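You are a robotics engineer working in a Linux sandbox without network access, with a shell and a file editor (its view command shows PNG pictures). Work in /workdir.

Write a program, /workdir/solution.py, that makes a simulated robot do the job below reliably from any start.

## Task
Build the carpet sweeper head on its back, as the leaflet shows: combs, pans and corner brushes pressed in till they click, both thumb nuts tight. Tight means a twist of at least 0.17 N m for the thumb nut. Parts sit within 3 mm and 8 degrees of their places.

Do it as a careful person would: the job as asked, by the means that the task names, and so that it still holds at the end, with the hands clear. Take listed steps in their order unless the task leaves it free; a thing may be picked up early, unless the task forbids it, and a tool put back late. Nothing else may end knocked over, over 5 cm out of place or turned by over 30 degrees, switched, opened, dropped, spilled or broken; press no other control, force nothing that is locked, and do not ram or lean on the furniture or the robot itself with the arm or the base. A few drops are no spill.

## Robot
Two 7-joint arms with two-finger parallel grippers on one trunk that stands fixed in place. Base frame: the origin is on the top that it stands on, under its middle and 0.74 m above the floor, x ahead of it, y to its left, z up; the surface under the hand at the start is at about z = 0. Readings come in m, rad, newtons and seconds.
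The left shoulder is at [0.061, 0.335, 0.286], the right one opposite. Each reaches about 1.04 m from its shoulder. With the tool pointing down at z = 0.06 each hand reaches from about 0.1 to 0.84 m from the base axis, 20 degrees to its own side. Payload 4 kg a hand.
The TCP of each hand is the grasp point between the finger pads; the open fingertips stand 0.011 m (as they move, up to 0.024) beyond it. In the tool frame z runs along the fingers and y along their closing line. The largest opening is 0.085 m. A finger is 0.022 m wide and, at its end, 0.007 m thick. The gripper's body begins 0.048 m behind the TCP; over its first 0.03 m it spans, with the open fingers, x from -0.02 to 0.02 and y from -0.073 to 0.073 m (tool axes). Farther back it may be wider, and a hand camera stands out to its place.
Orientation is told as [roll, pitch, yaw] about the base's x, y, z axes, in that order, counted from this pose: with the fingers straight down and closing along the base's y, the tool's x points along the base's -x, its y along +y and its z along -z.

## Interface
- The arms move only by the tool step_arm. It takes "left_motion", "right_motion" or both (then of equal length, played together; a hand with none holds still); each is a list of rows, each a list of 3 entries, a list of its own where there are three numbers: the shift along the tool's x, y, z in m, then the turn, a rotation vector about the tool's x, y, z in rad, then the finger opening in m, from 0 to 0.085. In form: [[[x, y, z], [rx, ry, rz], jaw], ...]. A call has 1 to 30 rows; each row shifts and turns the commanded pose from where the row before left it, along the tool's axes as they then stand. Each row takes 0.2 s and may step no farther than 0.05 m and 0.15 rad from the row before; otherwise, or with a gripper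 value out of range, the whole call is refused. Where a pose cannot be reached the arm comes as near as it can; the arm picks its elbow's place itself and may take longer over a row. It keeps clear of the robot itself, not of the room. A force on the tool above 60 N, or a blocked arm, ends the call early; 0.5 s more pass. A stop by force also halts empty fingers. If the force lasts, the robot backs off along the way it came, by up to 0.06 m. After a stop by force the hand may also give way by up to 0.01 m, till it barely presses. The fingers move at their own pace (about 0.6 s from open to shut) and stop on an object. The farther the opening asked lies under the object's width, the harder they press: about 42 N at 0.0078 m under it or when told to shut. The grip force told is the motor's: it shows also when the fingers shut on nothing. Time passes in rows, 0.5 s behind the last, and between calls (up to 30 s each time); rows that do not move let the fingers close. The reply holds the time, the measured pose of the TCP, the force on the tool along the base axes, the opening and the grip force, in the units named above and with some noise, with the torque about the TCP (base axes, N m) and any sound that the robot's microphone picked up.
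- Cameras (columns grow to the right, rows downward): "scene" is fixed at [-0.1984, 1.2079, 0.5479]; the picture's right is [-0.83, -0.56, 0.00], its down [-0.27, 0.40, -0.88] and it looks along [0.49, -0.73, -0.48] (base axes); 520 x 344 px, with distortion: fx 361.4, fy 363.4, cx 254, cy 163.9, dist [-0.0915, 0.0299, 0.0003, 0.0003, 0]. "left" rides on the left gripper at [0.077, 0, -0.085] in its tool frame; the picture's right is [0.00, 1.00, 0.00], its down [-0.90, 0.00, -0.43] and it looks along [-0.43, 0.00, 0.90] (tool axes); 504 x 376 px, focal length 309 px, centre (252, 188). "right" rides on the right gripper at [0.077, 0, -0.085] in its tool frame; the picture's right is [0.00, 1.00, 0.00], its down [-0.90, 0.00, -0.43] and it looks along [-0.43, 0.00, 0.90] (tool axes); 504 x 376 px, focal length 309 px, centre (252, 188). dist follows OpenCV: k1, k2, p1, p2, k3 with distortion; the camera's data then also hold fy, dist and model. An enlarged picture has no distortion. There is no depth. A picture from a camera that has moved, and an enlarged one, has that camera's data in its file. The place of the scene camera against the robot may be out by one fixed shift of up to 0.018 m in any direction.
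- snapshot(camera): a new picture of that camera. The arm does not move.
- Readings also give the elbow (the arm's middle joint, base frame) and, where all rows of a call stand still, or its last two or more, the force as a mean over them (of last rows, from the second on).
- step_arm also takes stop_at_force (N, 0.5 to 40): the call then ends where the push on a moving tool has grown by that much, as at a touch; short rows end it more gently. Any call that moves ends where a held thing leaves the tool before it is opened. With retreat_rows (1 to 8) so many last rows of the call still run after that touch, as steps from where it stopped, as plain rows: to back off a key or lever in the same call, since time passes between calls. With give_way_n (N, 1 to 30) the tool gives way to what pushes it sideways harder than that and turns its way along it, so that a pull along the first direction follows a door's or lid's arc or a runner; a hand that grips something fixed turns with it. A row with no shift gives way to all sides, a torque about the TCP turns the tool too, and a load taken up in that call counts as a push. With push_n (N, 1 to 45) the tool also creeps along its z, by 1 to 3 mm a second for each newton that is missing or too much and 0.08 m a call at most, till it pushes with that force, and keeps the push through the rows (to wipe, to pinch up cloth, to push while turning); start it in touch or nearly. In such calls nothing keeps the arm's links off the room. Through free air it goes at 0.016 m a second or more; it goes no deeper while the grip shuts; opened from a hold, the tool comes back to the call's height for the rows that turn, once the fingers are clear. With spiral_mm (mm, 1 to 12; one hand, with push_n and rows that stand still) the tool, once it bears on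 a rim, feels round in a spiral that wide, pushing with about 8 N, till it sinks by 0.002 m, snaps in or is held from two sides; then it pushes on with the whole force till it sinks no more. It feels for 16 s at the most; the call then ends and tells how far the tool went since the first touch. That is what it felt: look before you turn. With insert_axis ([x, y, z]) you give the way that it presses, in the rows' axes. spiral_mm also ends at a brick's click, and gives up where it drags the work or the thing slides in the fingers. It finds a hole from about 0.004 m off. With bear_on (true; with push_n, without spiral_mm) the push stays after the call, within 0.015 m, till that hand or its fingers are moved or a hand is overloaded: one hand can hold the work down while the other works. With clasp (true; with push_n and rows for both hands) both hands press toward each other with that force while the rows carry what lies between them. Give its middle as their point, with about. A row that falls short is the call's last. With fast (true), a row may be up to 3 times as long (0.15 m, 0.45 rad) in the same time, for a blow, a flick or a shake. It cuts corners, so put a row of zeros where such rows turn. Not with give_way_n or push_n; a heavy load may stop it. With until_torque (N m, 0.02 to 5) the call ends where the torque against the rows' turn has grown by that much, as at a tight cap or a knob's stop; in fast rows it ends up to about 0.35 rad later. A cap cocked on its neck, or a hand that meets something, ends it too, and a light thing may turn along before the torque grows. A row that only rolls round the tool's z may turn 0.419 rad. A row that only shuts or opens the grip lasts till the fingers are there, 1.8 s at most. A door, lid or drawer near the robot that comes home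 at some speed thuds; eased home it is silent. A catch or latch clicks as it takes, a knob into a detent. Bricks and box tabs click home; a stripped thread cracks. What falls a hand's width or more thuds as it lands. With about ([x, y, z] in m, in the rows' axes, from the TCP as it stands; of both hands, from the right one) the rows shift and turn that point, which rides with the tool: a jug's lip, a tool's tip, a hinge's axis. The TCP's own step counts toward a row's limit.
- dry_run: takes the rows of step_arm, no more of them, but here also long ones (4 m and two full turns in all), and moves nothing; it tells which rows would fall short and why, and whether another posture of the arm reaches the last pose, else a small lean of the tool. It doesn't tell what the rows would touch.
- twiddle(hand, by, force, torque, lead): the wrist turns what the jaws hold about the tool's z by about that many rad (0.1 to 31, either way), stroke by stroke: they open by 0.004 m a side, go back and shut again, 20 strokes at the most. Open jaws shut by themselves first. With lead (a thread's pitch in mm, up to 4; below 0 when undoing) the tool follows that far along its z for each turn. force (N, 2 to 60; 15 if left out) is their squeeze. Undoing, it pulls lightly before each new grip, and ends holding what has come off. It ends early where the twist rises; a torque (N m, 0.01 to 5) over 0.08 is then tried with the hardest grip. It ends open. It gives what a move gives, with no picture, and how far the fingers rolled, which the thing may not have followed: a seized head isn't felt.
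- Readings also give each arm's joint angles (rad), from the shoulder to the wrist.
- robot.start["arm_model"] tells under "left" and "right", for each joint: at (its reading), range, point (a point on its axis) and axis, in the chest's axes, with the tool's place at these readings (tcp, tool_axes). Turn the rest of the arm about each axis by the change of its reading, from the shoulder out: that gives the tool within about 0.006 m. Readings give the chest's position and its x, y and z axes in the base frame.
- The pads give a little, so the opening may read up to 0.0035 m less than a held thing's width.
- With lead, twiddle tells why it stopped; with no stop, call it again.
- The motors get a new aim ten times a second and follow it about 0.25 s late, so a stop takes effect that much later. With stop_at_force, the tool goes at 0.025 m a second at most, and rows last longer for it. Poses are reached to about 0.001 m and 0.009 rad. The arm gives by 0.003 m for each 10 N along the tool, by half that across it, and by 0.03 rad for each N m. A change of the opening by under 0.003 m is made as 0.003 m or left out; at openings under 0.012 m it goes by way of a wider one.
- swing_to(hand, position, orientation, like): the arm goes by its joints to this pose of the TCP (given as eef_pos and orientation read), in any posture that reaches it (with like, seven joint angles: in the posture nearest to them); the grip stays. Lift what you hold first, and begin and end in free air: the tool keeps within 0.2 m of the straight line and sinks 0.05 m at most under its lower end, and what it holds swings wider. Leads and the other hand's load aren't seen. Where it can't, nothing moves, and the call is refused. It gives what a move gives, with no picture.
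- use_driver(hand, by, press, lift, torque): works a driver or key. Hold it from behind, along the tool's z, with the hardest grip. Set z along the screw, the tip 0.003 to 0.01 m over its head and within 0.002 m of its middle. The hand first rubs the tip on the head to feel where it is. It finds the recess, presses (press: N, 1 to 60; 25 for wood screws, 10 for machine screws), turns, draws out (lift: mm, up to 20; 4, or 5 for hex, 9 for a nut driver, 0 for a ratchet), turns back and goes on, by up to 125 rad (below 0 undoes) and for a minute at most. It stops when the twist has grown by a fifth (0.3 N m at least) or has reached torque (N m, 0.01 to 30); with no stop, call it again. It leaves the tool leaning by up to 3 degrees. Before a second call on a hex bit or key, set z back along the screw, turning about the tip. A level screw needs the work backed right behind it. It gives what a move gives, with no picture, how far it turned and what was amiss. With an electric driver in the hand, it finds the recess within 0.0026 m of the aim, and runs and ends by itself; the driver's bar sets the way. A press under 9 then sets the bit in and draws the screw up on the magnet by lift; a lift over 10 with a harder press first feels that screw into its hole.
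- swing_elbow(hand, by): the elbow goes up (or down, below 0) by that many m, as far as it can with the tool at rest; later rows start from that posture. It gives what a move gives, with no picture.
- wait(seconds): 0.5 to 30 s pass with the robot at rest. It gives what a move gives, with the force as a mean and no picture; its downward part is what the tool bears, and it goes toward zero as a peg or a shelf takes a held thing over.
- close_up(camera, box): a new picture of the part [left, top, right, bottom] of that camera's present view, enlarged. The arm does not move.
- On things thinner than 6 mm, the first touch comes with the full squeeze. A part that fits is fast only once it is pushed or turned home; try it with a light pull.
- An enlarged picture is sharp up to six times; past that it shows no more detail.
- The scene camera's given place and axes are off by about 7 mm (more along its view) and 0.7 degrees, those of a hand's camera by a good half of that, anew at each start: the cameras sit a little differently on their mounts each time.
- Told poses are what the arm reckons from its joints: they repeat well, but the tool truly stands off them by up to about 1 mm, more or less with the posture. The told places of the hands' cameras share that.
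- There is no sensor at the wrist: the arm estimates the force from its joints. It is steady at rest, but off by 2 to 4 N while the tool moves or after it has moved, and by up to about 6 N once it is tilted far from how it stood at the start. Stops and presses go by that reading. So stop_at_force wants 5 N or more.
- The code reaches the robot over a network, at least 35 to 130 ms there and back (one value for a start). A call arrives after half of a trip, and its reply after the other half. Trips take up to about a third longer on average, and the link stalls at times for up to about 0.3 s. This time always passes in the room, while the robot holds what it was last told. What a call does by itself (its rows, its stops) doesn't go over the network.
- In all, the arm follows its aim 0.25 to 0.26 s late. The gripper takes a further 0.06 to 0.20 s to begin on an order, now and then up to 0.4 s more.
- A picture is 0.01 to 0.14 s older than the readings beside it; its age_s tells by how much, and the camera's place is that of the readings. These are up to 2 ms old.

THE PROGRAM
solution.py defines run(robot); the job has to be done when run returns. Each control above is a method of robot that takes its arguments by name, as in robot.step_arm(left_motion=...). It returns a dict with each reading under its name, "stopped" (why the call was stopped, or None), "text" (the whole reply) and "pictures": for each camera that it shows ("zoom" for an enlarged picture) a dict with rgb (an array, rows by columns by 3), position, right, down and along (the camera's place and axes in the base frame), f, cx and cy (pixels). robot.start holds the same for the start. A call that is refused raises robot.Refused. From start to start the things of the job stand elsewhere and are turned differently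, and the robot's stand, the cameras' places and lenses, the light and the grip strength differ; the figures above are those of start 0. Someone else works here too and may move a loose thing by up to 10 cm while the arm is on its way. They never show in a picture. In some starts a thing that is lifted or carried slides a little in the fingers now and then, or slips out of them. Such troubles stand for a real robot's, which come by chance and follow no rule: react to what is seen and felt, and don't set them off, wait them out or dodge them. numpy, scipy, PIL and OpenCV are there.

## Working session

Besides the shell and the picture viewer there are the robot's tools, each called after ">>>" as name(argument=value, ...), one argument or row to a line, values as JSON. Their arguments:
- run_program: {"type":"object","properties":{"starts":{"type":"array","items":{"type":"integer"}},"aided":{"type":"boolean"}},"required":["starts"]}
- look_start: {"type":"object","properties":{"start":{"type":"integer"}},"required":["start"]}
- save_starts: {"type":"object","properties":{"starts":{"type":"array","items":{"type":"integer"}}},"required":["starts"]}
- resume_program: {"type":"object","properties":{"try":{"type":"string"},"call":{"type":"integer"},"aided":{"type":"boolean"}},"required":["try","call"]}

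Start 0 reads:
time: 0.0
left_eef_pos: [0.4737, 0.5122, 0.3016]
left_orientation: [0.0, -0.002, 0.002]
left_ft_force: [0.0, 0.0, 0.0]
left_torque: [0.0, 0.0, 0.0]
left_opening: 0.0852
left_grip_force: 0.1
left_joint angles: [0.122, 0.419, 0.819, 1.461, -0.305, 1.393, -2.435]
left_elbow: [0.235, 0.3162, 0.668]
right_eef_pos: [0.3696, 0.0703, 0.3578]
right_orientation: [0.0, 0.0, 0.002]
right_ft_force: [0.0, 0.0, 0.0]
right_torque: [0.0, 0.0, 0.0]
right_opening: 0.0852
right_grip_force: 0.1
right_joint angles: [0.92, 0.473, 0.017, 1.077, -0.009, 1.593, 2.238]
right_elbow: [0.181, -0.181, 0.6598]
chest position: [-0.0001, 0.0002, 0.2859]
chest axes: [[1.0, 0.0004, 0.0], [-0.0004, 1.0, 0.0], [0.0, 0.0, 1.0]]
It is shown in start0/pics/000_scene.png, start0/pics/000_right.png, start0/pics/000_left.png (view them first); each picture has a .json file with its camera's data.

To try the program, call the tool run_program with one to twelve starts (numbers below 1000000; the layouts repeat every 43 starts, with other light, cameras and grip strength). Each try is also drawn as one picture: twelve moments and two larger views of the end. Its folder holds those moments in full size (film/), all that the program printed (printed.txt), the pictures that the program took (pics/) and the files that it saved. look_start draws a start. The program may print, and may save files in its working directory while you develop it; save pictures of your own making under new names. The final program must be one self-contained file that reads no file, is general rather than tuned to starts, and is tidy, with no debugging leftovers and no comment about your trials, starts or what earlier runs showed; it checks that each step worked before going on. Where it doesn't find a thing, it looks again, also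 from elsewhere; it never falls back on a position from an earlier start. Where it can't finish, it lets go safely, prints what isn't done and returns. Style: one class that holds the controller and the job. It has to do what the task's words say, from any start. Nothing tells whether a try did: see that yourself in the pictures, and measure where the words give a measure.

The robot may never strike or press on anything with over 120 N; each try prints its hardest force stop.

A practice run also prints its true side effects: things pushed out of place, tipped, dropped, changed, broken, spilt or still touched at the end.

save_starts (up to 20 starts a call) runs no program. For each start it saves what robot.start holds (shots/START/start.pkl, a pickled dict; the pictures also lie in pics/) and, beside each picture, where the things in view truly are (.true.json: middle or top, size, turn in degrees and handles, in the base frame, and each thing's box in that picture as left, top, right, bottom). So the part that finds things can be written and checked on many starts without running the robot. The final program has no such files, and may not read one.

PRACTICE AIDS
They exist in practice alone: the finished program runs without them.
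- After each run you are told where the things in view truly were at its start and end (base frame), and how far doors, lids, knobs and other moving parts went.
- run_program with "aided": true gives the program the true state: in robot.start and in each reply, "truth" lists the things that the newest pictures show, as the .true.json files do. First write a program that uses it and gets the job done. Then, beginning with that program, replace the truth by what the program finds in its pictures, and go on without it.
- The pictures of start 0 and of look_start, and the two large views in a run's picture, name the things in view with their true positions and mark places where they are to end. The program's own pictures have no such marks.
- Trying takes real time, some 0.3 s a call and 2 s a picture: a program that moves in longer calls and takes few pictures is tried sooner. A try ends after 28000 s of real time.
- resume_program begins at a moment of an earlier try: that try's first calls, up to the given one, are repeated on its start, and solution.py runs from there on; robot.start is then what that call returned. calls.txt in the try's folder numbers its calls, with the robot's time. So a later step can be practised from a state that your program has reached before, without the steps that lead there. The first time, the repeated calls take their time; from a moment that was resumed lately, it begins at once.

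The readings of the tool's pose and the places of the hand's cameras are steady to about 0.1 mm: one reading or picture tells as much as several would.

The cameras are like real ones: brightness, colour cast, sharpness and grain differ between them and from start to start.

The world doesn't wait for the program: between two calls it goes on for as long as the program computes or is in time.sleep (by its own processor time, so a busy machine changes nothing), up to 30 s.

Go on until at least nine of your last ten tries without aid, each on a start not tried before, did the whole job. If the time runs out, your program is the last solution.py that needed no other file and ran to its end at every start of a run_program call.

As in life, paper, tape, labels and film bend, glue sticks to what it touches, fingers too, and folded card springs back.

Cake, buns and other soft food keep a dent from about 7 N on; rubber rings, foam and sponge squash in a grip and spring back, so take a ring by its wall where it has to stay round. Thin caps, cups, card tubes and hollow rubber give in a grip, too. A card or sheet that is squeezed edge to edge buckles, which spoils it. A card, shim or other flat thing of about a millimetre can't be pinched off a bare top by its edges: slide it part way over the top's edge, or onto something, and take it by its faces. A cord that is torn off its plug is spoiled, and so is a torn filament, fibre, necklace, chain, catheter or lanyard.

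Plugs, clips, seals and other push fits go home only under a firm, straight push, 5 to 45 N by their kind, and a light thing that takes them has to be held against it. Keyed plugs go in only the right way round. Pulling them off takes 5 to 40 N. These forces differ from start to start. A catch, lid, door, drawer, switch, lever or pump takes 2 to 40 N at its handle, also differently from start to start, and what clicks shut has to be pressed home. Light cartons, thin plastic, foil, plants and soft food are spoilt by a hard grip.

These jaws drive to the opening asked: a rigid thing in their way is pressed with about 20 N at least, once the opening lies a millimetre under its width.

```bash
cd /workdir && ls -laR . | head -50 && cat start0/pics/*.json; nproc; free -g; python3 -c "import cv2, numpy, scipy; print(cv2.__version__, numpy.__version__, scipy.__version__)"
```

```text
.:
total 16
drwxr-xr-x  4 agent agent 4096 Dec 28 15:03 .
drwxr-xr-x 22 root  root  4096 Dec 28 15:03 ..
drwxr-xr-x  2 agent agent 4096 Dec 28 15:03 pics
drwxr-xr-x  3 agent agent 4096 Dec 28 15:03 start0

./pics:
total 8
drwxr-xr-x 2 agent agent 4096 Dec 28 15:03 .
drwxr-xr-x 4 agent agent 4096 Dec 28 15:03 ..

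./start0:
total 12
drwxr-xr-x 3 agent agent 4096 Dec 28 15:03 .
drwxr-xr-x 4 agent agent 4096 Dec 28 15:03 ..
drwxr-xr-x 2 agent agent 4096 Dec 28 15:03 pics

./start0/pics:
total 836
drwxr-xr-x 2 agent agent   4096 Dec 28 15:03 .
drwxr-xr-x 3 agent agent   4096 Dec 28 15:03 ..
-rw-r--r-- 1 agent agent    195 Jan  1  1970 000_left.json
-rw-r--r-- 1 agent agent 250978 Jan  1  1970 000_left.png
-rw-r--r-- 1 agent agent    195 Jan  1  1970 000_right.json
-rw-r--r-- 1 agent agent 273177 Jan  1  1970 000_right.png
-rw-r--r-- 1 agent agent    276 Jan  1  1970 000_scene.json
-rw-r--r-- 1 agent agent 305051 Jan  1  1970 000_scene.png
{"position": [0.3976, 0.5122, 0.3864], "right": [-0.0015, 1.0, 0.0001], "down": [0.9025, 0.0013, 0.4308], "along": [0.4308, 0.0008, -0.9025], "f": 308.6, "cx": 252.0, "cy": 188.0, "age_s": 0.048}{"position": [0.294, 0.0707, 0.4418], "right": [-0.0011, 1.0, -0.0001], "down": [0.9027, 0.0011, 0.4302], "along": [0.4302, 0.0004, -0.9027], "f": 308.6, "cx": 252.0, "cy": 188.0, "age_s": 0.034}{"position": [-0.1984, 1.2079, 0.5479], "right": [-0.8299, -0.558, 0.0], "down": [-0.2671, 0.3972, -0.878], "along": [0.4899, -0.7286, -0.4786], "f": 361.4, "cx": 254.0, "cy": 163.9, "fy": 363.4, "dist": [-0.0915, 0.0299, 0.0003, 0.0003, 0], "model": "radial", "age_s": 0.038}2
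               total        used        free      shared  buff/cache   available
Mem:               3           0           3           0           0           3
Swap:              0           0           0
4.12.0 2.3.5 1.16.1
```

View /workdir/start0/pics/000_scene.png

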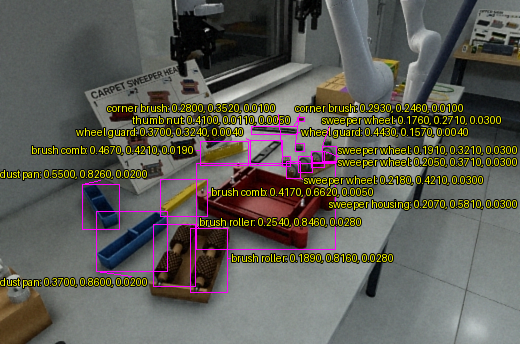

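View /workdir/start0/pics/000_right.png

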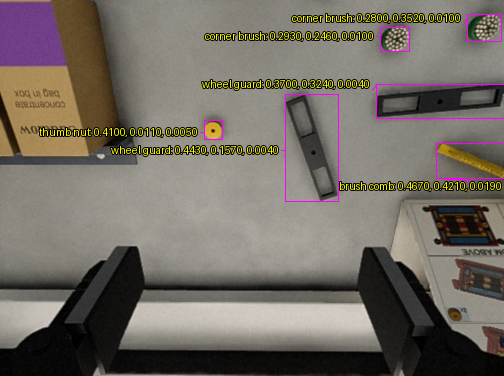

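View /workdir/start0/pics/000_left.png

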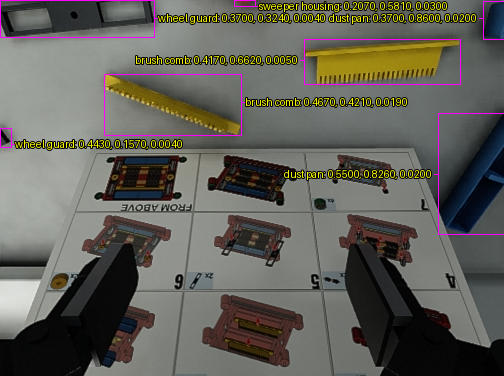

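>>> save_starts(
  starts=[0,1,2,3,4,5,6,7,8,9,10,11,12,13,14,15,16,17,18,19],
)

```text
shots/0: start.pkl, pics/000_scene.true.json, pics/000_right.true.json, pics/000_left.true.json
shots/1: start.pkl, pics/000_scene.true.json, pics/000_right.true.json, pics/000_left.true.json
shots/2: start.pkl, pics/000_scene.true.json, pics/000_right.true.json, pics/000_left.true.json
shots/3: start.pkl, pics/000_scene.true.json, pics/000_right.true.json, pics/000_left.true.json
shots/4: start.pkl, pics/000_scene.true.json, pics/000_right.true.json, pics/000_left.true.json
shots/5: start.pkl, pics/000_scene.true.json, pics/000_right.true.json, pics/000_left.true.json
shots/6: start.pkl, pics/000_scene.true.json, pics/000_right.true.json, pics/000_left.true.json
shots/7: start.pkl, pics/000_scene.true.json, pics/000_right.true.json, pics/000_left.true.json
shots/8: start.pkl, pics/000_scene.true.json, pics/000_right.true.json, pics/000_left.true.json
shots/9: start.pkl, pics/000_scene.true.json, pics/000_right.true.json, pics/000_left.true.json
shots/10: start.pkl, pics/000_scene.true.json, pics/000_right.true.json, pics/000_left.true.json
shots/11: start.pkl, pics/000_scene.true.json, pics/000_right.true.json, pics/000_left.true.json
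shots/12: start.pkl, pics/000_scene.true.json, pics/000_right.true.json, pics/000_left.true.json
shots/13: start.pkl, pics/000_scene.true.json, pics/000_right.true.json, pics/000_left.true.json
shots/14: start.pkl, pics/000_scene.true.json, pics/000_right.true.json, pics/000_left.true.json
shots/15: start.pkl, pics/000_scene.true.json, pics/000_right.true.json, pics/000_left.true.json
shots/16: start.pkl, pics/000_scene.true.json, pics/000_right.true.json, pics/000_left.true.json
shots/17: start.pkl, pics/000_scene.true.json, pics/000_right.true.json, pics/000_left.true.json
shots/18: start.pkl, pics/000_scene.true.json, pics/000_right.true.json, pics/000_left.true.json
shots/19: start.pkl, pics/000_scene.true.json, pics/000_right.true.json, pics/000_left.true.json
```

>>> look_start(
  start=1,
)

```text
time: 0.0
left_eef_pos: [0.4379, 0.1404, 0.254]
left_orientation: [-0.002, -0.002, 0.0]
left_ft_force: [0.0, 0.0, 0.0]
left_torque: [0.0, 0.0, 0.0]
left_opening: 0.0852
left_grip_force: 0.1
left_joint angles: [-0.028, 0.407, -0.698, 1.628, 0.276, 1.204, 2.412]
left_elbow: [0.2219, 0.3411, 0.6739]
right_eef_pos: [0.429, -0.1654, 0.2625]
right_orientation: [0.002, 0.0, -0.002]
right_ft_force: [0.0, 0.0, 0.0]
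right_torque: [0.0, 0.0, 0.0]
right_opening: 0.0852
right_grip_force: 0.2
right_joint angles: [-0.143, 0.368, -0.766, 1.669, 0.267, 1.215, 2.456]
right_elbow: [0.2049, -0.3581, 0.6799]
chest position: [0.0001, 0.0001, 0.286]
chest axes: [[1.0, 0.0004, 0.0], [-0.0004, 1.0, 0.0], [0.0, 0.0, 1.0]]
pictures: runs/002_start1/pics/000_scene.png, runs/002_start1/pics/000_right.png, runs/002_start1/pics/000_left.png
```

```bash
cd /workdir && ls shots/0 shots/0/pics; cat shots/0/pics/000_scene.true.json; echo; python3 -c "
import pickle
d=pickle.load(open('shots/0/start.pkl','rb'))
for k,v in d.items():
    if k=='pictures':
        for c,p in v.items(): print(c,{a:(b if a!='rgb' else b.shape) for a,b in p.items()})
    else: print(k,repr(v))
"
```

```text
shots/0:
pics
start.pkl

shots/0/pics:
000_left.json
000_left.png
000_left.true.json
000_right.json
000_right.png
000_right.true.json
000_scene.json
000_scene.png
000_scene.true.json
{"time_s": 0.0, "things": [{"name": "sweeper housing", "centre": [0.207, 0.581, 0.03], "size": [0.3, 0.202, 0.06], "yaw": -177.0, "tilt": 0, "foot_top_z": [0.0, 0.061], "box": [196, 163, 335, 249]}, {"name": "brush roller", "centre": [0.189, 0.816, 0.028], "size": [0.179, 0.042, 0.042], "yaw": -65.0, "tilt": 11, "foot_top_z": [0.003, 0.052], "box": [190, 228, 227, 292]}, {"name": "wheel guard", "centre": [0.443, 0.157, 0.004], "size": [0.029, 0.166, 0.008], "yaw": 112.0, "tilt": 0, "foot_top_z": [0.0, 0.008], "box": [251, 126, 297, 134]}, {"name": "brush roller", "centre": [0.254, 0.846, 0.028], "size": [0.179, 0.042, 0.042], "yaw": -65.0, "tilt": 11, "foot_top_z": [0.003, 0.052], "box": [153, 224, 195, 286]}, {"name": "wheel guard", "centre": [0.37, 0.324, 0.004], "size": [0.029, 0.166, 0.008], "yaw": 5.0, "tilt": 0, "foot_top_z": [0.0, 0.008],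 "box": [250, 140, 282, 165]}, {"name": "sweeper wheel", "centre": [0.218, 0.421, 0.03], "size": [0.027, 0.046, 0.046], "yaw": -105.0, "tilt": 11, "foot_top_z": [0.003, 0.057], "box": [286, 161, 300, 178]}, {"name": "sweeper wheel", "centre": [0.205, 0.371, 0.03], "size": [0.027, 0.046, 0.046], "yaw": -105.0, "tilt": 11, "foot_top_z": [0.003, 0.057], "box": [298, 156, 312, 172]}, {"name": "sweeper wheel", "centre": [0.191, 0.321, 0.03], "size": [0.027, 0.046, 0.046], "yaw": -105.0, "tilt": 11, "foot_top_z": [0.003, 0.057], "box": [311, 151, 324, 167]}, {"name": "sweeper wheel", "centre": [0.176, 0.271, 0.03], "size": [0.027, 0.046, 0.046], "yaw": -105.0, "tilt": 11, "foot_top_z": [0.003, 0.057], "box": [322, 146, 336, 161]}, {"name": "brush comb", "centre": [0.417, 0.662, 0.005], "size": [0.17, 0.014, 0.038], "yaw": 94.0, "tilt": 99, "foot_top_z": [-0.005, 0.015], "box": [160, 179, 207, 216]}, {"name": "dust pan", "centre": [0.37, 0.86, 0.02], "size": [0.171, 0.037, 0.04], "yaw": -87.0, "tilt": 0, "foot_top_z": [0.0, 0.04], "box": [96, 211, 167, 271]}, {"name": "thumb nut", "centre": [0.41, 0.011, 0.005], "size": [0.025, 0.025, 0.01], "yaw": -70.0, "tilt": 0, "foot_top_z": [0.0, 0.011], "box": [297, 117, 304, 121]}, {"name": "brush comb", "centre": [0.467, 0.421, 0.019], "size": [0.17, 0.014, 0.038], "yaw": -111.0, "tilt": 0, "foot_top_z": [0.0, 0.038], "box": [200, 141, 248, 165]}, {"name": "dust pan", "centre": [0.55, 0.826, 0.02], "size": [0.171, 0.037, 0.04], "yaw": 162.0, "tilt": 0, "foot_top_z": [0.0, 0.04], "box": [82, 184, 119, 229]}, {"name": "corner brush", "centre": [0.293, 0.246, 0.01], "size": [0.028, 0.028, 0.019], "yaw": -56.0, "tilt": 0, "foot_top_z": [0.0, 0.019], "box": [295, 143, 304, 151]}, {"name": "corner brush", "centre": [0.28, 0.352, 0.01], "size":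 [0.028, 0.028, 0.019], "yaw": -96.0, "tilt": 0, "foot_top_z": [0.0, 0.019], "box": [282, 156, 290, 166]}]}
stopped None
text 'time: 0.0\nleft_eef_pos: [0.4737, 0.5122, 0.3016]\nleft_orientation: [0.0, -0.002, 0.002]\nleft_ft_force: [0.0, 0.0, 0.0]\nleft_torque: [0.0, 0.0, 0.0]\nleft_opening: 0.0852\nleft_grip_force: 0.1\nleft_joint angles: [0.122, 0.419, 0.819, 1.461, -0.305, 1.393, -2.435]\nleft_elbow: [0.235, 0.3162, 0.668]\nright_eef_pos: [0.3696, 0.0703, 0.3578]\nright_orientation: [0.0, 0.0, 0.002]\nright_ft_force: [0.0, 0.0, 0.0]\nright_torque: [0.0, 0.0, 0.0]\nright_opening: 0.0852\nright_grip_force: 0.1\nright_joint angles: [0.92, 0.473, 0.017, 1.077, -0.009, 1.593, 2.238]\nright_elbow: [0.181, -0.181, 0.6598]\nchest position: [-0.0001, 0.0002, 0.2859]\nchest axes: [[1.0, 0.0004, 0.0], [-0.0004, 1.0, 0.0], [0.0, 0.0, 1.0]]'
time 0.0
left_eef_pos [0.4737, 0.5122, 0.3016]
left_orientation [0.0, -0.002, 0.002]
left_ft_force [0.0, 0.0, 0.0]
left_torque [0.0, 0.0, 0.0]
left_opening 0.0852
left_grip_force 0.1
left_joint angles [0.122, 0.419, 0.819, 1.461, -0.305, 1.393, -2.435]
left_elbow [0.235, 0.3162, 0.668]
right_eef_pos [0.3696, 0.0703, 0.3578]
right_orientation [0.0, 0.0, 0.002]
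right_ft_force [0.0, 0.0, 0.0]
right_torque [0.0, 0.0, 0.0]
right_opening 0.0852
right_grip_force 0.1
right_joint angles [0.92, 0.473, 0.017, 1.077, -0.009, 1.593, 2.238]
right_elbow [0.181, -0.181, 0.6598]
chest position [-0.0001, 0.0002, 0.2859]
chest axes [[1.0, 0.0004, 0.0], [-0.0004, 1.0, 0.0], [0.0, 0.0, 1.0]]
scene {'position': array([-0.1984,  1.2079,  0.5479]), 'right': array([-0.8299, -0.558 ,  0.    ]), 'down': array([-0.2671,  0.3972, -0.878 ]), 'along': array([ 0.4899, -0.7286, -0.4786]), 'f': 361.4, 'cx': 254.0, 'cy': 163.9, 'fy': 363.4, 'dist': array([-0.0915,  0.0299,  0.0003,  0.0003,  0.    ]), 'model': 'radial', 'age_s': 0.038, 'rgb': (344, 520, 3)}
right {'position': array([0.294 , 0.0707, 0.4418]), 'right': array([-1.1e-03,  1.0e+00, -1.0e-04]), 'down': array([0.9027, 0.0011, 0.4302]), 'along': array([ 4.302e-01,  4.000e-04, -9.027e-01]), 'f': 308.6, 'cx': 252.0, 'cy': 188.0, 'age_s': 0.034, 'rgb': (376, 504, 3)}
left {'position': array([0.3976, 0.5122, 0.3864]), 'right': array([-1.5e-03,  1.0e+00,  1.0e-04]), 'down': array([0.9025, 0.0013, 0.4308]), 'along': array([ 4.308e-01,  8.000e-04, -9.025e-01]), 'f': 308.6, 'cx': 252.0, 'cy': 188.0, 'age_s': 0.048, 'rgb': (376, 504, 3)}
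arm_model {'left': {'at': [0.122, 0.41818, 0.81821, 1.46154, -0.30631, 1.39277, -2.43561], 'range': [[-3.05433, 3.05433], [-2.19911, 2.19911], [-3.05433, 3.05433], [0.03491, 2.53073], [-3.05433, 3.05433], [-2.04204, 2.04204], [-3.05433, 3.05433]], 'point': [[0.06, 0.33, -0.1283], [0.0607, 0.3353, 0.0], [0.1462, 0.3313, 0.1923], [0.2347, 0.316, 0.3827], [0.3944, 0.4444, 0.3441], [0.4738, 0.512, 0.3254], [0.4741, 0.5119, 0.1579]], 'axis': [[0.0, 0.0, -1.0], [0.1218, 0.9926, 0.0], [0.403, -0.0494, 0.9139], [-0.5789, 0.7597, 0.2964], [0.7486, 0.6392, -0.1762], [-0.6494, 0.7605, -0.0004], [0.001, 0.0002, -1.0]], 'slides': [False, False, False, False, False, False, False], 'tcp': [0.4742, 0.5119, 0.0159], 'tool_axes': [[-1.0, -0.0007, -0.001], [-0.0007, 1.0, 0.0002], [0.001, 0.0002, -1.0]]}, 'right': {'at': [0.91909, 0.47264, 0.01745, 1.07652, -0.00803, 1.59261, 2.23821], 'range': [[-3.05433, 3.05433], [-2.19911, 2.19911], [-3.05433, 3.05433], [0.03491, 2.53073], [-3.05433, 3.05433], [-2.04204, 2.04204], [-3.05433, 3.05433]], 'point': [[0.06, -0.33, -0.1283], [0.0643, -0.3333, 0.0], [0.1274, -0.261, 0.1874], [0.1805, -0.1809, 0.3746], [0.3044, -0.0132, 0.3791], [0.3698, 0.0701, 0.3814], [0.3696, 0.0702, 0.2139]], 'axis': [[0.0, 0.0, 1.0], [-0.7951, 0.6065, 0.0], [-0.2761, -0.3619, -0.8904], [-0.7856, 0.6187, -0.0079], [-0.6185, -0.7855, -0.0217], [-0.7857, 0.6186, 0.0001], [0.0002, 0.0001, 1.0]], 'slides': [False, False, False, False, False, False, False], 'tcp': [0.3696, 0.0702, 0.0719], 'tool_axes': [[-1.0, -0.0005, 0.0002], [-0.0005, 1.0, -0.0001], [-0.0002, -0.0001, -1.0]]}}
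```

View /workdir/runs/002_start1/pics/000_scene.png

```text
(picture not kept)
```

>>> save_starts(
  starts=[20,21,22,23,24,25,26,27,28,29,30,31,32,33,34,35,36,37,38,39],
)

```text
shots/20: start.pkl, pics/000_scene.true.json, pics/000_right.true.json, pics/000_left.true.json
shots/21: start.pkl, pics/000_scene.true.json, pics/000_right.true.json, pics/000_left.true.json
shots/22: start.pkl, pics/000_scene.true.json, pics/000_right.true.json, pics/000_left.true.json
shots/23: start.pkl, pics/000_scene.true.json, pics/000_right.true.json, pics/000_left.true.json
shots/24: start.pkl, pics/000_scene.true.json, pics/000_right.true.json, pics/000_left.true.json
shots/25: start.pkl, pics/000_scene.true.json, pics/000_right.true.json, pics/000_left.true.json
shots/26: start.pkl, pics/000_scene.true.json, pics/000_right.true.json, pics/000_left.true.json
shots/27: start.pkl, pics/000_scene.true.json, pics/000_right.true.json, pics/000_left.true.json
shots/28: start.pkl, pics/000_scene.true.json, pics/000_right.true.json, pics/000_left.true.json
shots/29: start.pkl, pics/000_scene.true.json, pics/000_right.true.json, pics/000_left.true.json
shots/30: start.pkl, pics/000_scene.true.json, pics/000_right.true.json, pics/000_left.true.json
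shots/31: start.pkl, pics/000_scene.true.json, pics/000_right.true.json, pics/000_left.true.json
shots/32: start.pkl, pics/000_scene.true.json, pics/000_right.true.json, pics/000_left.true.json
shots/33: start.pkl, pics/000_scene.true.json, pics/000_right.true.json, pics/000_left.true.json
shots/34: start.pkl, pics/000_scene.true.json, pics/000_right.true.json, pics/000_left.true.json
shots/35: start.pkl, pics/000_scene.true.json, pics/000_right.true.json, pics/000_left.true.json
shots/36: start.pkl, pics/000_scene.true.json, pics/000_right.true.json, pics/000_left.true.json
shots/37: start.pkl, pics/000_scene.true.json, pics/000_right.true.json, pics/000_left.true.json
shots/38: start.pkl, pics/000_scene.true.json, pics/000_right.true.json, pics/000_left.true.json
shots/39: start.pkl, pics/000_scene.true.json, pics/000_right.true.json, pics/000_left.true.json
```

```bash
cd /workdir && ls . runs shots && cat > /tmp/summ.py <<'E'
import json,glob,pickle,sys
for s in range(40):
    T={}
    for c in ['scene','left','right']:
        d=json.load(open(f'shots/{s}/pics/000_{c}.true.json'))
        for t in d['things']:
            T[(t['name'],tuple(t['centre']))]=t
    st=pickle.load(open(f'shots/{s}/start.pkl','rb'))
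    print('==',s,len(T),st['left_eef_pos'],st['right_eef_pos'],st['pictures']['scene']['position'],st['chest position'])
    if s<8:
      for k in sorted(T):
        t=T[k]; print('   ',t['name'],t['centre'],t['size'],t['yaw'],t['tilt'],[ (a,b) for a,b in t.items() if a not in('name','centre','size','yaw','tilt','box','foot_top_z')])
    else:
      for k in sorted(T):
        t=T[k]
        if 'housing' in t['name']: print('   ',t['name'],t['centre'],t['size'],t['yaw'],t['tilt'])
E
python3 /tmp/summ.py
```

```text
.:
pics
runs
shots
start0

runs:
002_start1

shots:
0
1
10
11
12
13
14
15
16
17
18
19
2
20
21
22
23
24
25
26
27
28
29
3
30
31
32
33
34
35
36
37
38
39
4
5
6
7
8
9
== 0 16 [0.4737, 0.5122, 0.3016] [0.3696, 0.0703, 0.3578] [-0.1984  1.2079  0.5479] [-0.0001, 0.0002, 0.2859]
    brush comb [0.417, 0.662, 0.005] [0.17, 0.014, 0.038] 94.0 99 []
    brush comb [0.467, 0.421, 0.019] [0.17, 0.014, 0.038] -111.0 0 []
    brush roller [0.189, 0.816, 0.028] [0.179, 0.042, 0.042] -65.0 11 []
    brush roller [0.254, 0.846, 0.028] [0.179, 0.042, 0.042] -65.0 11 []
    corner brush [0.28, 0.352, 0.01] [0.028, 0.028, 0.019] -96.0 0 []
    corner brush [0.293, 0.246, 0.01] [0.028, 0.028, 0.019] -56.0 0 []
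    dust pan [0.37, 0.86, 0.02] [0.171, 0.037, 0.04] -87.0 0 []
    dust pan [0.55, 0.826, 0.02] [0.171, 0.037, 0.04] 162.0 0 []
    sweeper housing [0.207, 0.581, 0.03] [0.3, 0.202, 0.06] -177.0 0 []
    sweeper wheel [0.176, 0.271, 0.03] [0.027, 0.046, 0.046] -105.0 11 []
    sweeper wheel [0.191, 0.321, 0.03] [0.027, 0.046, 0.046] -105.0 11 []
    sweeper wheel [0.205, 0.371, 0.03] [0.027, 0.046, 0.046] -105.0 11 []
    sweeper wheel [0.218, 0.421, 0.03] [0.027, 0.046, 0.046] -105.0 11 []
    thumb nut [0.41, 0.011, 0.005] [0.025, 0.025, 0.01] -70.0 0 []
    wheel guard [0.37, 0.324, 0.004] [0.029, 0.166, 0.008] 5.0 0 []
    wheel guard [0.443, 0.157, 0.004] [0.029, 0.166, 0.008] 112.0 0 []
== 1 16 [0.4379, 0.1404, 0.254] [0.429, -0.1654, 0.2625] [0.0399 0.949  0.482 ] [0.0001, 0.0001, 0.286]
    brush comb [0.439, 0.037, 0.005] [0.17, 0.014, 0.038] -113.0 99 []
    brush comb [0.439, 0.291, 0.019] [0.17, 0.014, 0.038] -76.0 0 []
    brush roller [0.157, 0.439, 0.028] [0.179, 0.042, 0.042] -86.0 11 []
    brush roller [0.229, 0.443, 0.028] [0.179, 0.042, 0.042] -86.0 11 []
    corner brush [0.327, -0.051, 0.01] [0.028, 0.028, 0.019] 74.0 0 []
    dust pan [0.34, 0.427, 0.02] [0.171, 0.037, 0.04] -99.0 0 []
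    dust pan [0.522, 0.492, 0.02] [0.171, 0.037, 0.04] -157.0 0 []
    sweeper housing [0.268, 0.157, 0.03] [0.3, 0.202, 0.06] 90.0 0 []
    sweeper wheel [0.24, -0.187, 0.03] [0.027, 0.046, 0.046] -93.0 11 []
    sweeper wheel [0.244, -0.135, 0.03] [0.027, 0.046, 0.046] -93.0 11 []
    sweeper wheel [0.246, -0.083, 0.03] [0.027, 0.046, 0.046] -93.0 11 []
    sweeper wheel [0.249, -0.031, 0.03] [0.027, 0.046, 0.046] -93.0 11 []
    thumb nut [0.462, -0.276, 0.005] [0.025, 0.025, 0.01] -84.0 0 []
    thumb nut [0.473, -0.397, 0.005] [0.025, 0.025, 0.01] -67.0 0 []
    wheel guard [0.332, -0.173, 0.004] [0.029, 0.166, 0.008] 6.0 0 []
    wheel guard [0.56, -0.195, 0.004] [0.029, 0.166, 0.008] 1.0 0 []
== 2 16 [0.4882, 0.2387, 0.2862] [0.4398, -0.1322, 0.2868] [-0.0178  1.0655  0.5511] [0.0001, -0.0, 0.2857]
    brush comb [0.437, 0.349, 0.019] [0.17, 0.014, 0.038] -89.0 0 []
    brush comb [0.458, 0.154, 0.019] [0.17, 0.014, 0.038] -83.0 0 []
    brush roller [0.218, 0.529, 0.028] [0.179, 0.042, 0.042] -84.0 11 []
    brush roller [0.29, 0.537, 0.028] [0.179, 0.042, 0.042] -84.0 11 []
    corner brush [0.419, -0.219, 0.01] [0.028, 0.028, 0.019] -132.0 0 []
    dust pan [0.374, 0.606, 0.02] [0.171, 0.037, 0.04] -97.0 0 []
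    dust pan [0.459, 0.592, 0.02] [0.171, 0.037, 0.04] -98.0 0 []
    sweeper housing [0.276, 0.24, 0.03] [0.3, 0.202, 0.06] 97.0 0 []
    sweeper wheel [0.217, -0.154, 0.03] [0.027, 0.046, 0.046] -93.0 11 []
    sweeper wheel [0.22, -0.102, 0.03] [0.027, 0.046, 0.046] -93.0 11 []
    sweeper wheel [0.223, -0.05, 0.03] [0.027, 0.046, 0.046] -93.0 11 []
    sweeper wheel [0.225, 0.002, 0.03] [0.027, 0.046, 0.046] -93.0 11 []
    thumb nut [0.6, -0.005, 0.005] [0.025, 0.025, 0.01] -13.0 0 []
    thumb nut [0.652, -0.14, 0.005] [0.025, 0.025, 0.01] 32.0 0 []
    wheel guard [0.403, -0.059, 0.004] [0.029, 0.166, 0.008] -82.0 0 []
    wheel guard [0.413, 0.008, 0.004] [0.029, 0.166, 0.008] -97.0 0 []
== 3 16 [0.3744, 0.4451, 0.3336] [0.3746, 0.0342, 0.2814] [-0.0462  1.3467  0.5669] [-0.0001, 0.0, 0.2859]
    brush comb [0.092, 0.653, 0.005] [0.17, 0.014, 0.038] -75.0 99 []
    brush comb [0.415, 0.495, 0.019] [0.17, 0.014, 0.038] -90.0 0 []
    brush roller [0.192, 0.936, 0.028] [0.179, 0.042, 0.042] -90.0 11 []
    brush roller [0.264, 0.936, 0.028] [0.179, 0.042, 0.042] -90.0 11 []
    corner brush [0.319, 0.411, 0.01] [0.028, 0.028, 0.019] -97.0 0 []
    dust pan [0.052, 0.87, 0.02] [0.171, 0.037, 0.04] -94.0 0 []
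    dust pan [0.355, 0.888, 0.02] [0.171, 0.037, 0.04] -89.0 0 []
    sweeper housing [0.274, 0.61, 0.03] [0.3, 0.202, 0.06] -88.0 0 []
    sweeper wheel [0.183, 0.418, 0.03] [0.027, 0.046, 0.046] -89.0 11 []
    sweeper wheel [0.184, 0.262, 0.03] [0.027, 0.046, 0.046] -89.0 11 []
    sweeper wheel [0.184, 0.366, 0.03] [0.027, 0.046, 0.046] -89.0 11 []
    sweeper wheel [0.185, 0.314, 0.03] [0.027, 0.046, 0.046] -89.0 11 []
    thumb nut [0.176, 0.056, 0.005] [0.025, 0.025, 0.01] 140.0 0 []
    thumb nut [0.465, 0.143, 0.005] [0.025, 0.025, 0.01] 51.0 0 []
    wheel guard [0.325, 0.355, 0.004] [0.029, 0.166, 0.008] -86.0 0 []
    wheel guard [0.504, 0.303, 0.004] [0.029, 0.166, 0.008] 39.0 0 []
== 4 16 [0.4821, 0.2505, 0.255] [0.422, -0.1819, 0.3287] [-0.3445  1.2535  0.6591] [0.0001, 0.0, 0.2858]
    brush comb [0.394, 0.368, 0.019] [0.17, 0.014, 0.038] -90.0 0 []
    brush comb [0.425, 0.088, 0.019] [0.17, 0.014, 0.038] -89.0 0 []
    brush roller [0.078, 0.547, 0.028] [0.179, 0.042, 0.042] -93.0 11 []
    brush roller [0.15, 0.543, 0.028] [0.179, 0.042, 0.042] -93.0 11 []
    corner brush [0.362, -0.109, 0.01] [0.028, 0.028, 0.019] 100.0 0 []
    corner brush [0.372, -0.037, 0.01] [0.028, 0.028, 0.019] -14.0 0 []
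    corner brush [0.429, -0.066, 0.01] [0.028, 0.028, 0.019] -25.0 0 []
    dust pan [0.274, 0.514, 0.02] [0.171, 0.037, 0.04] -109.0 0 []
    dust pan [0.453, 0.586, 0.02] [0.171, 0.037, 0.04] 123.0 0 []
    sweeper housing [0.268, 0.235, 0.03] [0.3, 0.202, 0.06] -91.0 0 []
    sweeper wheel [0.178, -0.15, 0.03] [0.027, 0.046, 0.046] -92.0 11 []
    sweeper wheel [0.181, -0.098, 0.03] [0.027, 0.046, 0.046] -92.0 11 []
    thumb nut [0.497, -0.086, 0.005] [0.025, 0.025, 0.01] -113.0 0 []
    thumb nut [0.547, -0.112, 0.005] [0.025, 0.025, 0.01] 149.0 0 []
    wheel guard [0.03, 0.18, 0.004] [0.029, 0.166, 0.008] -169.0 0 []
    wheel guard [0.205, -0.225, 0.004] [0.029, 0.166, 0.008] -96.0 0 []
== 5 16 [0.5467, 0.2846, 0.2595] [0.4303, -0.162, 0.3471] [0.0372 1.0076 0.3818] [0.0, 0.0, 0.2859]
    brush comb [0.412, 0.073, 0.019] [0.17, 0.014, 0.038] -90.0 0 []
    brush comb [0.418, 0.314, 0.019] [0.17, 0.014, 0.038] -92.0 0 []
    brush roller [0.137, 0.486, 0.028] [0.179, 0.042, 0.042] -72.0 11 []
    brush roller [0.206, 0.508, 0.028] [0.179, 0.042, 0.042] -72.0 11 []
    corner brush [0.188, -0.233, 0.01] [0.028, 0.028, 0.019] -122.0 0 []
    corner brush [0.249, -0.215, 0.01] [0.028, 0.028, 0.019] -155.0 0 []
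    dust pan [0.328, 0.461, 0.02] [0.171, 0.037, 0.04] -80.0 0 []
    dust pan [0.486, 0.534, 0.02] [0.171, 0.037, 0.04] 158.0 0 []
    sweeper housing [0.284, 0.184, 0.03] [0.3, 0.202, 0.06] -89.0 0 []
    sweeper wheel [0.205, -0.159, 0.03] [0.027, 0.046, 0.046] -96.0 11 []
    sweeper wheel [0.211, -0.108, 0.03] [0.027, 0.046, 0.046] -96.0 11 []
    sweeper wheel [0.217, -0.056, 0.03] [0.027, 0.046, 0.046] -96.0 11 []
    sweeper wheel [0.222, -0.004, 0.03] [0.027, 0.046, 0.046] -96.0 11 []
    thumb nut [0.526, -0.116, 0.005] [0.025, 0.025, 0.01] 34.0 0 []
    wheel guard [0.09, 0.163, 0.004] [0.029, 0.166, 0.008] -139.0 0 []
    wheel guard [0.388, -0.06, 0.004] [0.029, 0.166, 0.008] 97.0 0 []
== 6 16 [0.4548, 0.2976, 0.2771] [0.4489, -0.0988, 0.2508] [0.0523 1.1148 0.3496] [-0.0001, -0.0, 0.2857]
    brush comb [0.464, 0.335, 0.019] [0.17, 0.014, 0.038] -93.0 0 []
    brush comb [0.465, 0.145, 0.019] [0.17, 0.014, 0.038] -90.0 0 []
    brush roller [0.281, 0.573, 0.028] [0.179, 0.042, 0.042] -59.0 11 []
    brush roller [0.342, 0.61, 0.028] [0.179, 0.042, 0.042] -59.0 11 []
    corner brush [0.131, 0.231, 0.01] [0.028, 0.028, 0.019] 59.0 0 []
    corner brush [0.52, -0.026, 0.01] [0.028, 0.028, 0.019] -100.0 0 []
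    dust pan [0.447, 0.55, 0.02] [0.171, 0.037, 0.04] -90.0 0 []
    dust pan [0.531, 0.593, 0.02] [0.171, 0.037, 0.04] 71.0 0 []
    sweeper housing [0.33, 0.267, 0.03] [0.3, 0.202, 0.06] -87.0 0 []
    sweeper wheel [0.254, -0.096, 0.03] [0.027, 0.046, 0.046] -90.0 11 []
    sweeper wheel [0.256, -0.044, 0.03] [0.027, 0.046, 0.046] -90.0 11 []
    sweeper wheel [0.256, 0.008, 0.03] [0.027, 0.046, 0.046] -90.0 11 []
    sweeper wheel [0.256, 0.06, 0.03] [0.027, 0.046, 0.046] -90.0 11 []
    thumb nut [0.544, -0.135, 0.005] [0.025, 0.025, 0.01] 86.0 0 []
    wheel guard [0.295, -0.247, 0.004] [0.029, 0.166, 0.008] 135.0 0 []
    wheel guard [0.371, -0.053, 0.004] [0.029, 0.166, 0.008] -141.0 0 []
== 7 16 [0.4273, 0.3361, 0.2584] [0.4465, -0.1131, 0.3003] [-0.0495  0.0938  1.0877] [-0.0, -0.0001, 0.2858]
    brush comb [0.407, 0.172, 0.019] [0.17, 0.014, 0.038] -86.0 0 []
    brush comb [0.44, 0.426, 0.005] [0.17, 0.014, 0.038] 73.0 99 []
    brush roller [0.146, 0.557, 0.028] [0.179, 0.042, 0.042] -75.0 11 []
    brush roller [0.216, 0.575, 0.028] [0.179, 0.042, 0.042] -75.0 11 []
    corner brush [0.082, 0.084, 0.01] [0.028, 0.028, 0.019] -154.0 0 []
    dust pan [0.343, 0.639, 0.02] [0.171, 0.037, 0.04] 92.0 0 []
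    dust pan [0.554, 0.631, 0.02] [0.171, 0.037, 0.04] -96.0 0 []
    sweeper housing [0.265, 0.274, 0.03] [0.3, 0.202, 0.06] 87.0 0 []
    sweeper wheel [0.229, 0.038, 0.03] [0.027, 0.046, 0.046] -86.0 11 []
    sweeper wheel [0.233, -0.013, 0.03] [0.027, 0.046, 0.046] -86.0 11 []
    sweeper wheel [0.236, -0.065, 0.03] [0.027, 0.046, 0.046] -86.0 11 []
    sweeper wheel [0.239, -0.117, 0.03] [0.027, 0.046, 0.046] -86.0 11 []
    thumb nut [0.062, -0.087, 0.005] [0.025, 0.025, 0.01] 169.0 0 []
    thumb nut [0.55, -0.127, 0.005] [0.025, 0.025, 0.01] -35.0 0 []
    wheel guard [0.325, -0.076, 0.004] [0.029, 0.166, 0.008] -177.0 0 []
    wheel guard [0.449, -0.004, 0.004] [0.029, 0.166, 0.008] -99.0 0 []
== 8 16 [0.4228, 0.1807, 0.3491] [0.3654, -0.0862, 0.3289] [0.0713 1.1108 0.5187] [0.0, 0.0, 0.2858]
    sweeper housing [0.277, 0.27, 0.03] [0.3, 0.202, 0.06] -84.0 0
== 9 16 [0.4213, 0.1837, 0.2984] [0.4327, -0.156, 0.273] [-0.1084 -1.0825  0.5093] [-0.0003, 0.0, 0.2857]
    sweeper housing [0.32, 0.236, 0.03] [0.3, 0.202, 0.06] -91.0 0
== 10 16 [0.4277, 0.1679, 0.3262] [0.4719, -0.2719, 0.3093] [-0.6214  1.0268  0.5889] [0.0001, -0.0001, 0.2858]
    sweeper housing [0.289, 0.167, 0.03] [0.3, 0.202, 0.06] 94.0 0
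== 11 16 [0.4571, 0.0495, 0.2489] [0.4502, -0.3038, 0.2813] [-0.0249  1.0409  0.36  ] [0.0, -0.0, 0.2858]
    sweeper housing [0.268, 0.147, 0.03] [0.3, 0.202, 0.06] -83.0 0
== 12 16 [0.4393, 0.1356, 0.2823] [0.489, -0.2374, 0.2769] [-0.0145  0.9437  0.5455] [-0.0, 0.0001, 0.2858]
    sweeper housing [0.283, 0.15, 0.03] [0.3, 0.202, 0.06] -80.0 0
== 13 16 [0.3797, 0.4979, 0.3501] [0.376, 0.0016, 0.2766] [-0.0994 -0.3132  0.5414] [-0.0001, 0.0001, 0.2857]
    sweeper housing [0.231, 0.555, 0.03] [0.3, 0.202, 0.06] 82.0 0
== 14 16 [0.538, -0.0747, 0.3207] [0.0652, -0.8016, 0.2685] [ 0.0815 -1.2637  0.5724] [0.0002, -0.0001, 0.2859]
    sweeper housing [0.3, -0.318, 0.03] [0.3, 0.202, 0.06] -89.0 0
== 15 16 [0.4011, 0.2231, 0.3188] [0.5018, -0.2077, 0.2763] [0.0986 1.0707 0.5042] [-0.0001, -0.0, 0.2859]
    sweeper housing [0.316, 0.23, 0.03] [0.3, 0.202, 0.06] -91.0 0
== 16 16 [0.4421, 0.1256, 0.3186] [0.4755, -0.2633, 0.3048] [-0.0469  0.0209  1.0512] [-0.0001, 0.0001, 0.2857]
    sweeper housing [0.297, 0.142, 0.03] [0.3, 0.202, 0.06] 99.0 0
== 17 16 [0.5103, 0.4447, 0.3143] [0.4491, -0.1, 0.3219] [-0.0339  1.0127  0.5627] [-0.0, 0.0001, 0.2859]
    sweeper housing [0.274, 0.267, 0.03] [0.3, 0.202, 0.06] -98.0 0
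== 18 16 [0.4153, 0.1973, 0.2958] [0.4508, -0.0916, 0.2537] [-0.0693  1.072   0.3677] [0.0, 0.0001, 0.2859]
    sweeper housing [0.308, 0.246, 0.03] [0.3, 0.202, 0.06] -80.0 0
== 19 16 [0.3674, 0.08, 0.3237] [0.4523, -0.3007, 0.2615] [ 0.0358 -0.4029  0.9228] [-0.0001, -0.0, 0.2858]
    sweeper housing [0.271, 0.139, 0.03] [0.3, 0.202, 0.06] 179.0 0
== 20 16 [0.4487, 0.0989, 0.2803] [0.4587, -0.2918, 0.3376] [-0.0918 -0.3783  0.8597] [0.0, -0.0, 0.2857]
    sweeper housing [0.312, 0.125, 0.03] [0.3, 0.202, 0.06] -90.0 0
== 21 16 [0.4867, 0.2416, 0.2485] [0.4373, -0.1424, 0.34] [-0.6117  1.0642  0.5356] [-0.0001, 0.0, 0.286]
    sweeper housing [0.265, 0.269, 0.03] [0.3, 0.202, 0.06] -97.0 0
== 22 16 [0.546, 0.2818, 0.2606] [0.4304, -0.1616, 0.3558] [0.0998 0.9984 0.5139] [0.0, -0.0001, 0.2858]
    sweeper housing [0.31, 0.2, 0.03] [0.3, 0.202, 0.06] -90.0 0
== 23 16 [0.4941, 0.2267, 0.3014] [0.4456, -0.1117, 0.2819] [0.0023 1.006  0.4974] [0.0001, 0.0, 0.2859]
    sweeper housing [0.263, 0.197, 0.03] [0.3, 0.202, 0.06] 96.0 0
== 24 16 [0.5427, -0.0322, 0.3368] [0.4866, -0.5742, 0.2702] [0.0241 0.9215 0.3503] [-0.0002, 0.0001, 0.2857]
    sweeper housing [0.242, -0.031, 0.03] [0.3, 0.202, 0.06] -12.0 0
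== 25 16 [0.4231, 0.1803, 0.3277] [0.4233, -0.1784, 0.2847] [-0.653   1.107   0.5573] [0.0, 0.0, 0.2857]
    sweeper housing [0.251, 0.21, 0.03] [0.3, 0.202, 0.06] 91.0 0
== 26 16 [0.5435, 0.0078, 0.3177] [0.4557, -0.6151, 0.2663] [-0.3907 -1.164   0.5273] [0.0, -0.0001, 0.286]
    sweeper housing [0.271, 0.04, 0.03] [0.3, 0.202, 0.06] -77.0 0
== 27 16 [0.442, 0.127, 0.3188] [0.4638, -0.2838, 0.2845] [-0.4249  0.8102  0.4335] [-0.0001, -0.0001, 0.2858]
    sweeper housing [0.319, 0.162, 0.03] [0.3, 0.202, 0.06] -87.0 0
== 28 16 [0.4466, 0.1084, 0.2648] [0.4799, -0.2567, 0.31] [-1.1000e-03  9.5400e-02  1.1173e+00] [0.0, -0.0, 0.2858]
    sweeper housing [0.31, 0.166, 0.03] [0.3, 0.202, 0.06] -90.0 0
== 29 16 [0.4185, 0.1906, 0.3113] [0.4426, -0.124, 0.2634] [-0.2125 -1.3862  0.5001] [0.0, -0.0001, 0.2858]
    sweeper housing [0.296, 0.199, 0.03] [0.3, 0.202, 0.06] -94.0 0
== 30 16 [0.4677, 0.2778, 0.2498] [0.4457, -0.1132, 0.3303] [-0.0045 -0.1526  1.1254] [-0.0001, 0.0, 0.2858]
    sweeper housing [0.273, 0.263, 0.03] [0.3, 0.202, 0.06] -94.0 0
== 31 16 [0.5427, -0.0244, 0.3088] [0.416, -0.5107, 0.3319] [-0.3161 -1.0932  0.3882] [-0.0001, -0.0001, 0.2858]
    sweeper housing [0.325, -0.17, 0.03] [0.3, 0.202, 0.06] -96.0 0
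== 32 16 [0.4276, 0.6184, 0.2805] [0.3766, 0.0011, 0.2498] [-0.1644  1.2409  0.3937] [-0.0001, 0.0, 0.2858]
    sweeper housing [0.244, 0.547, 0.03] [0.3, 0.202, 0.06] -89.0 0
== 33 16 [0.4538, 0.6001, 0.2797] [0.3695, 0.0721, 0.3483] [-0.0536  1.4777  0.4571] [-0.0, -0.0002, 0.2858]
    sweeper housing [0.171, 0.595, 0.03] [0.3, 0.202, 0.06] 5.0 0
== 34 16 [0.4473, 0.5111, 0.2711] [0.3754, 0.0335, 0.3549] [-0.1386  1.4211  0.5634] [0.0, -0.0001, 0.2856]
    sweeper housing [0.183, 0.604, 0.03] [0.3, 0.202, 0.06] 1.0 0
== 35 16 [0.424, 0.1781, 0.3365] [0.5015, -0.2097, 0.2655] [0.0842 1.1165 0.464 ] [0.0, -0.0001, 0.2858]
    sweeper housing [0.308, 0.207, 0.03] [0.3, 0.202, 0.06] -87.0 0
== 36 16 [0.4896, 0.2354, 0.3101] [0.5347, -0.0956, 0.253] [-0.0621  1.0776  0.4058] [0.0001, -0.0001, 0.2858]
    sweeper housing [0.243, 0.234, 0.03] [0.3, 0.202, 0.06] -89.0 0
== 37 16 [0.5396, 0.0632, 0.313] [0.425, -0.3391, 0.2888] [-0.1664 -1.1529  0.4376] [0.0001, 0.0, 0.2858]
    sweeper housing [0.266, 0.103, 0.03] [0.3, 0.202, 0.06] -93.0 0
== 38 16 [0.4306, 0.4557, 0.3159] [0.3744, 0.0344, 0.2545] [-0.1326  1.2544  0.5548] [-0.0001, -0.0, 0.2857]
    sweeper housing [0.196, 0.55, 0.03] [0.3, 0.202, 0.06] 25.0 0
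== 39 16 [0.4852, 0.3973, 0.322] [0.4423, -0.1254, 0.3341] [-0.0773  1.4199  0.5844] [0.0, 0.0, 0.2858]
    sweeper housing [0.293, 0.264, 0.03] [0.3, 0.202, 0.06] -93.0 0
```

```bash
cd /workdir && mkdir -p dev && cat > dev/base.py <<'E'
import numpy as np, cv2, pickle
from scipy.spatial.transform import Rotation as Rot
R0 = np.diag([-1.0, 1.0, -1.0])
def rpy2R(o): return Rot.from_euler('xyz', o).as_matrix() @ R0
def R2rpy(R): return Rot.from_matrix(R @ R0.T).as_euler('xyz')
def down(yaw, pitch=0.0):
    return Rot.from_euler('z', yaw).as_matrix() @ Rot.from_euler('y', pitch).as_matrix() @ R0
class B:
    def __init__(s, robot):
        s.r = robot; s.st = robot.start; s.jaw = {h: min(0.085, s.st[h+'_opening']) for h in ('left','right')}; s.n=0
    def pose(s, h): return np.array(s.st[h+'_eef_pos']), rpy2R(s.st[h+'_orientation'])
    def move(s, h, p, R=None, jaw=None, step=0.045, **kw):
        p0, Rc = s.pose(h); R = Rc if R is None else R; p = np.array(p, float)
        if jaw is not None: s.jaw[h] = jaw
        rv = Rot.from_matrix(Rc.T @ R).as_rotvec()
        n = max(1, int(np.ceil(max(np.linalg.norm(p-p0)/step, np.linalg.norm(rv)/0.14))))
        rows = []; dR = Rot.from_rotvec(rv/n).as_matrix()
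        for i in range(n):
            rows.append([list(Rc.T @ (p-p0)/n), list(rv/n), s.jaw[h]]); Rc = Rc @ dR
        for i in range(0, n, 30):
            s.st = s.r.step_arm(**{h+'_motion': rows[i:i+30]}, **kw)
        q, Rq = s.pose(h)
        print('move', h, np.round(p,4), 'err', np.round(q-p,4), round(np.linalg.norm(Rot.from_matrix(Rq.T@R).as_rotvec()),4), s.st['stopped'], list(s.st['pictures']), s.st['time'])
        return s.st
    def snap(s, cam, name):
        r = s.r.snapshot(camera=cam); p = r['pictures'][cam]
        pickle.dump((p, r.get('truth')), open(name+'.pkl','wb')); cv2.imwrite(name+'.png', p['rgb'][:,:,::-1]); return p
    def zoom(s, cam, box, name):
        r = s.r.close_up(camera=cam, box=box); p = r['pictures']['zoom']
        print(name, p['rgb'].shape, {k:v for k,v in p.items() if k!='rgb'}, r.get('time'))
        pickle.dump((p, r.get('truth')), open(name+'.pkl','wb')); cv2.imwrite(name+'.png', p['rgb'][:,:,::-1]); return p
E
cat dev/base.py > solution.py; cat >> solution.py <<'E'
def run(robot):
    b = B(robot)
    b.move('left', [0.45,0.53,0.30], down(0,-0.45))
    print(b.st['text'])
    b.snap('left','leaf')
    for i,(x,y) in enumerate([(100,0),(250,0),(100,110),(250,110),(175,200)]):
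        b.zoom('left',[x,y,x+168,y+125],f'leafz{i}')
    # housing from above
    b.move('left', [0.25,0.581,0.22], down(0,0.444))
    b.snap('left','hous')
    for i,(x,y) in enumerate([(100,20),(240,20),(100,130),(240,130),(100,240),(240,240)]):
        b.zoom('left',[x,y,x+168,y+125],f'housz{i}')
E
```

```text
(no output)
```

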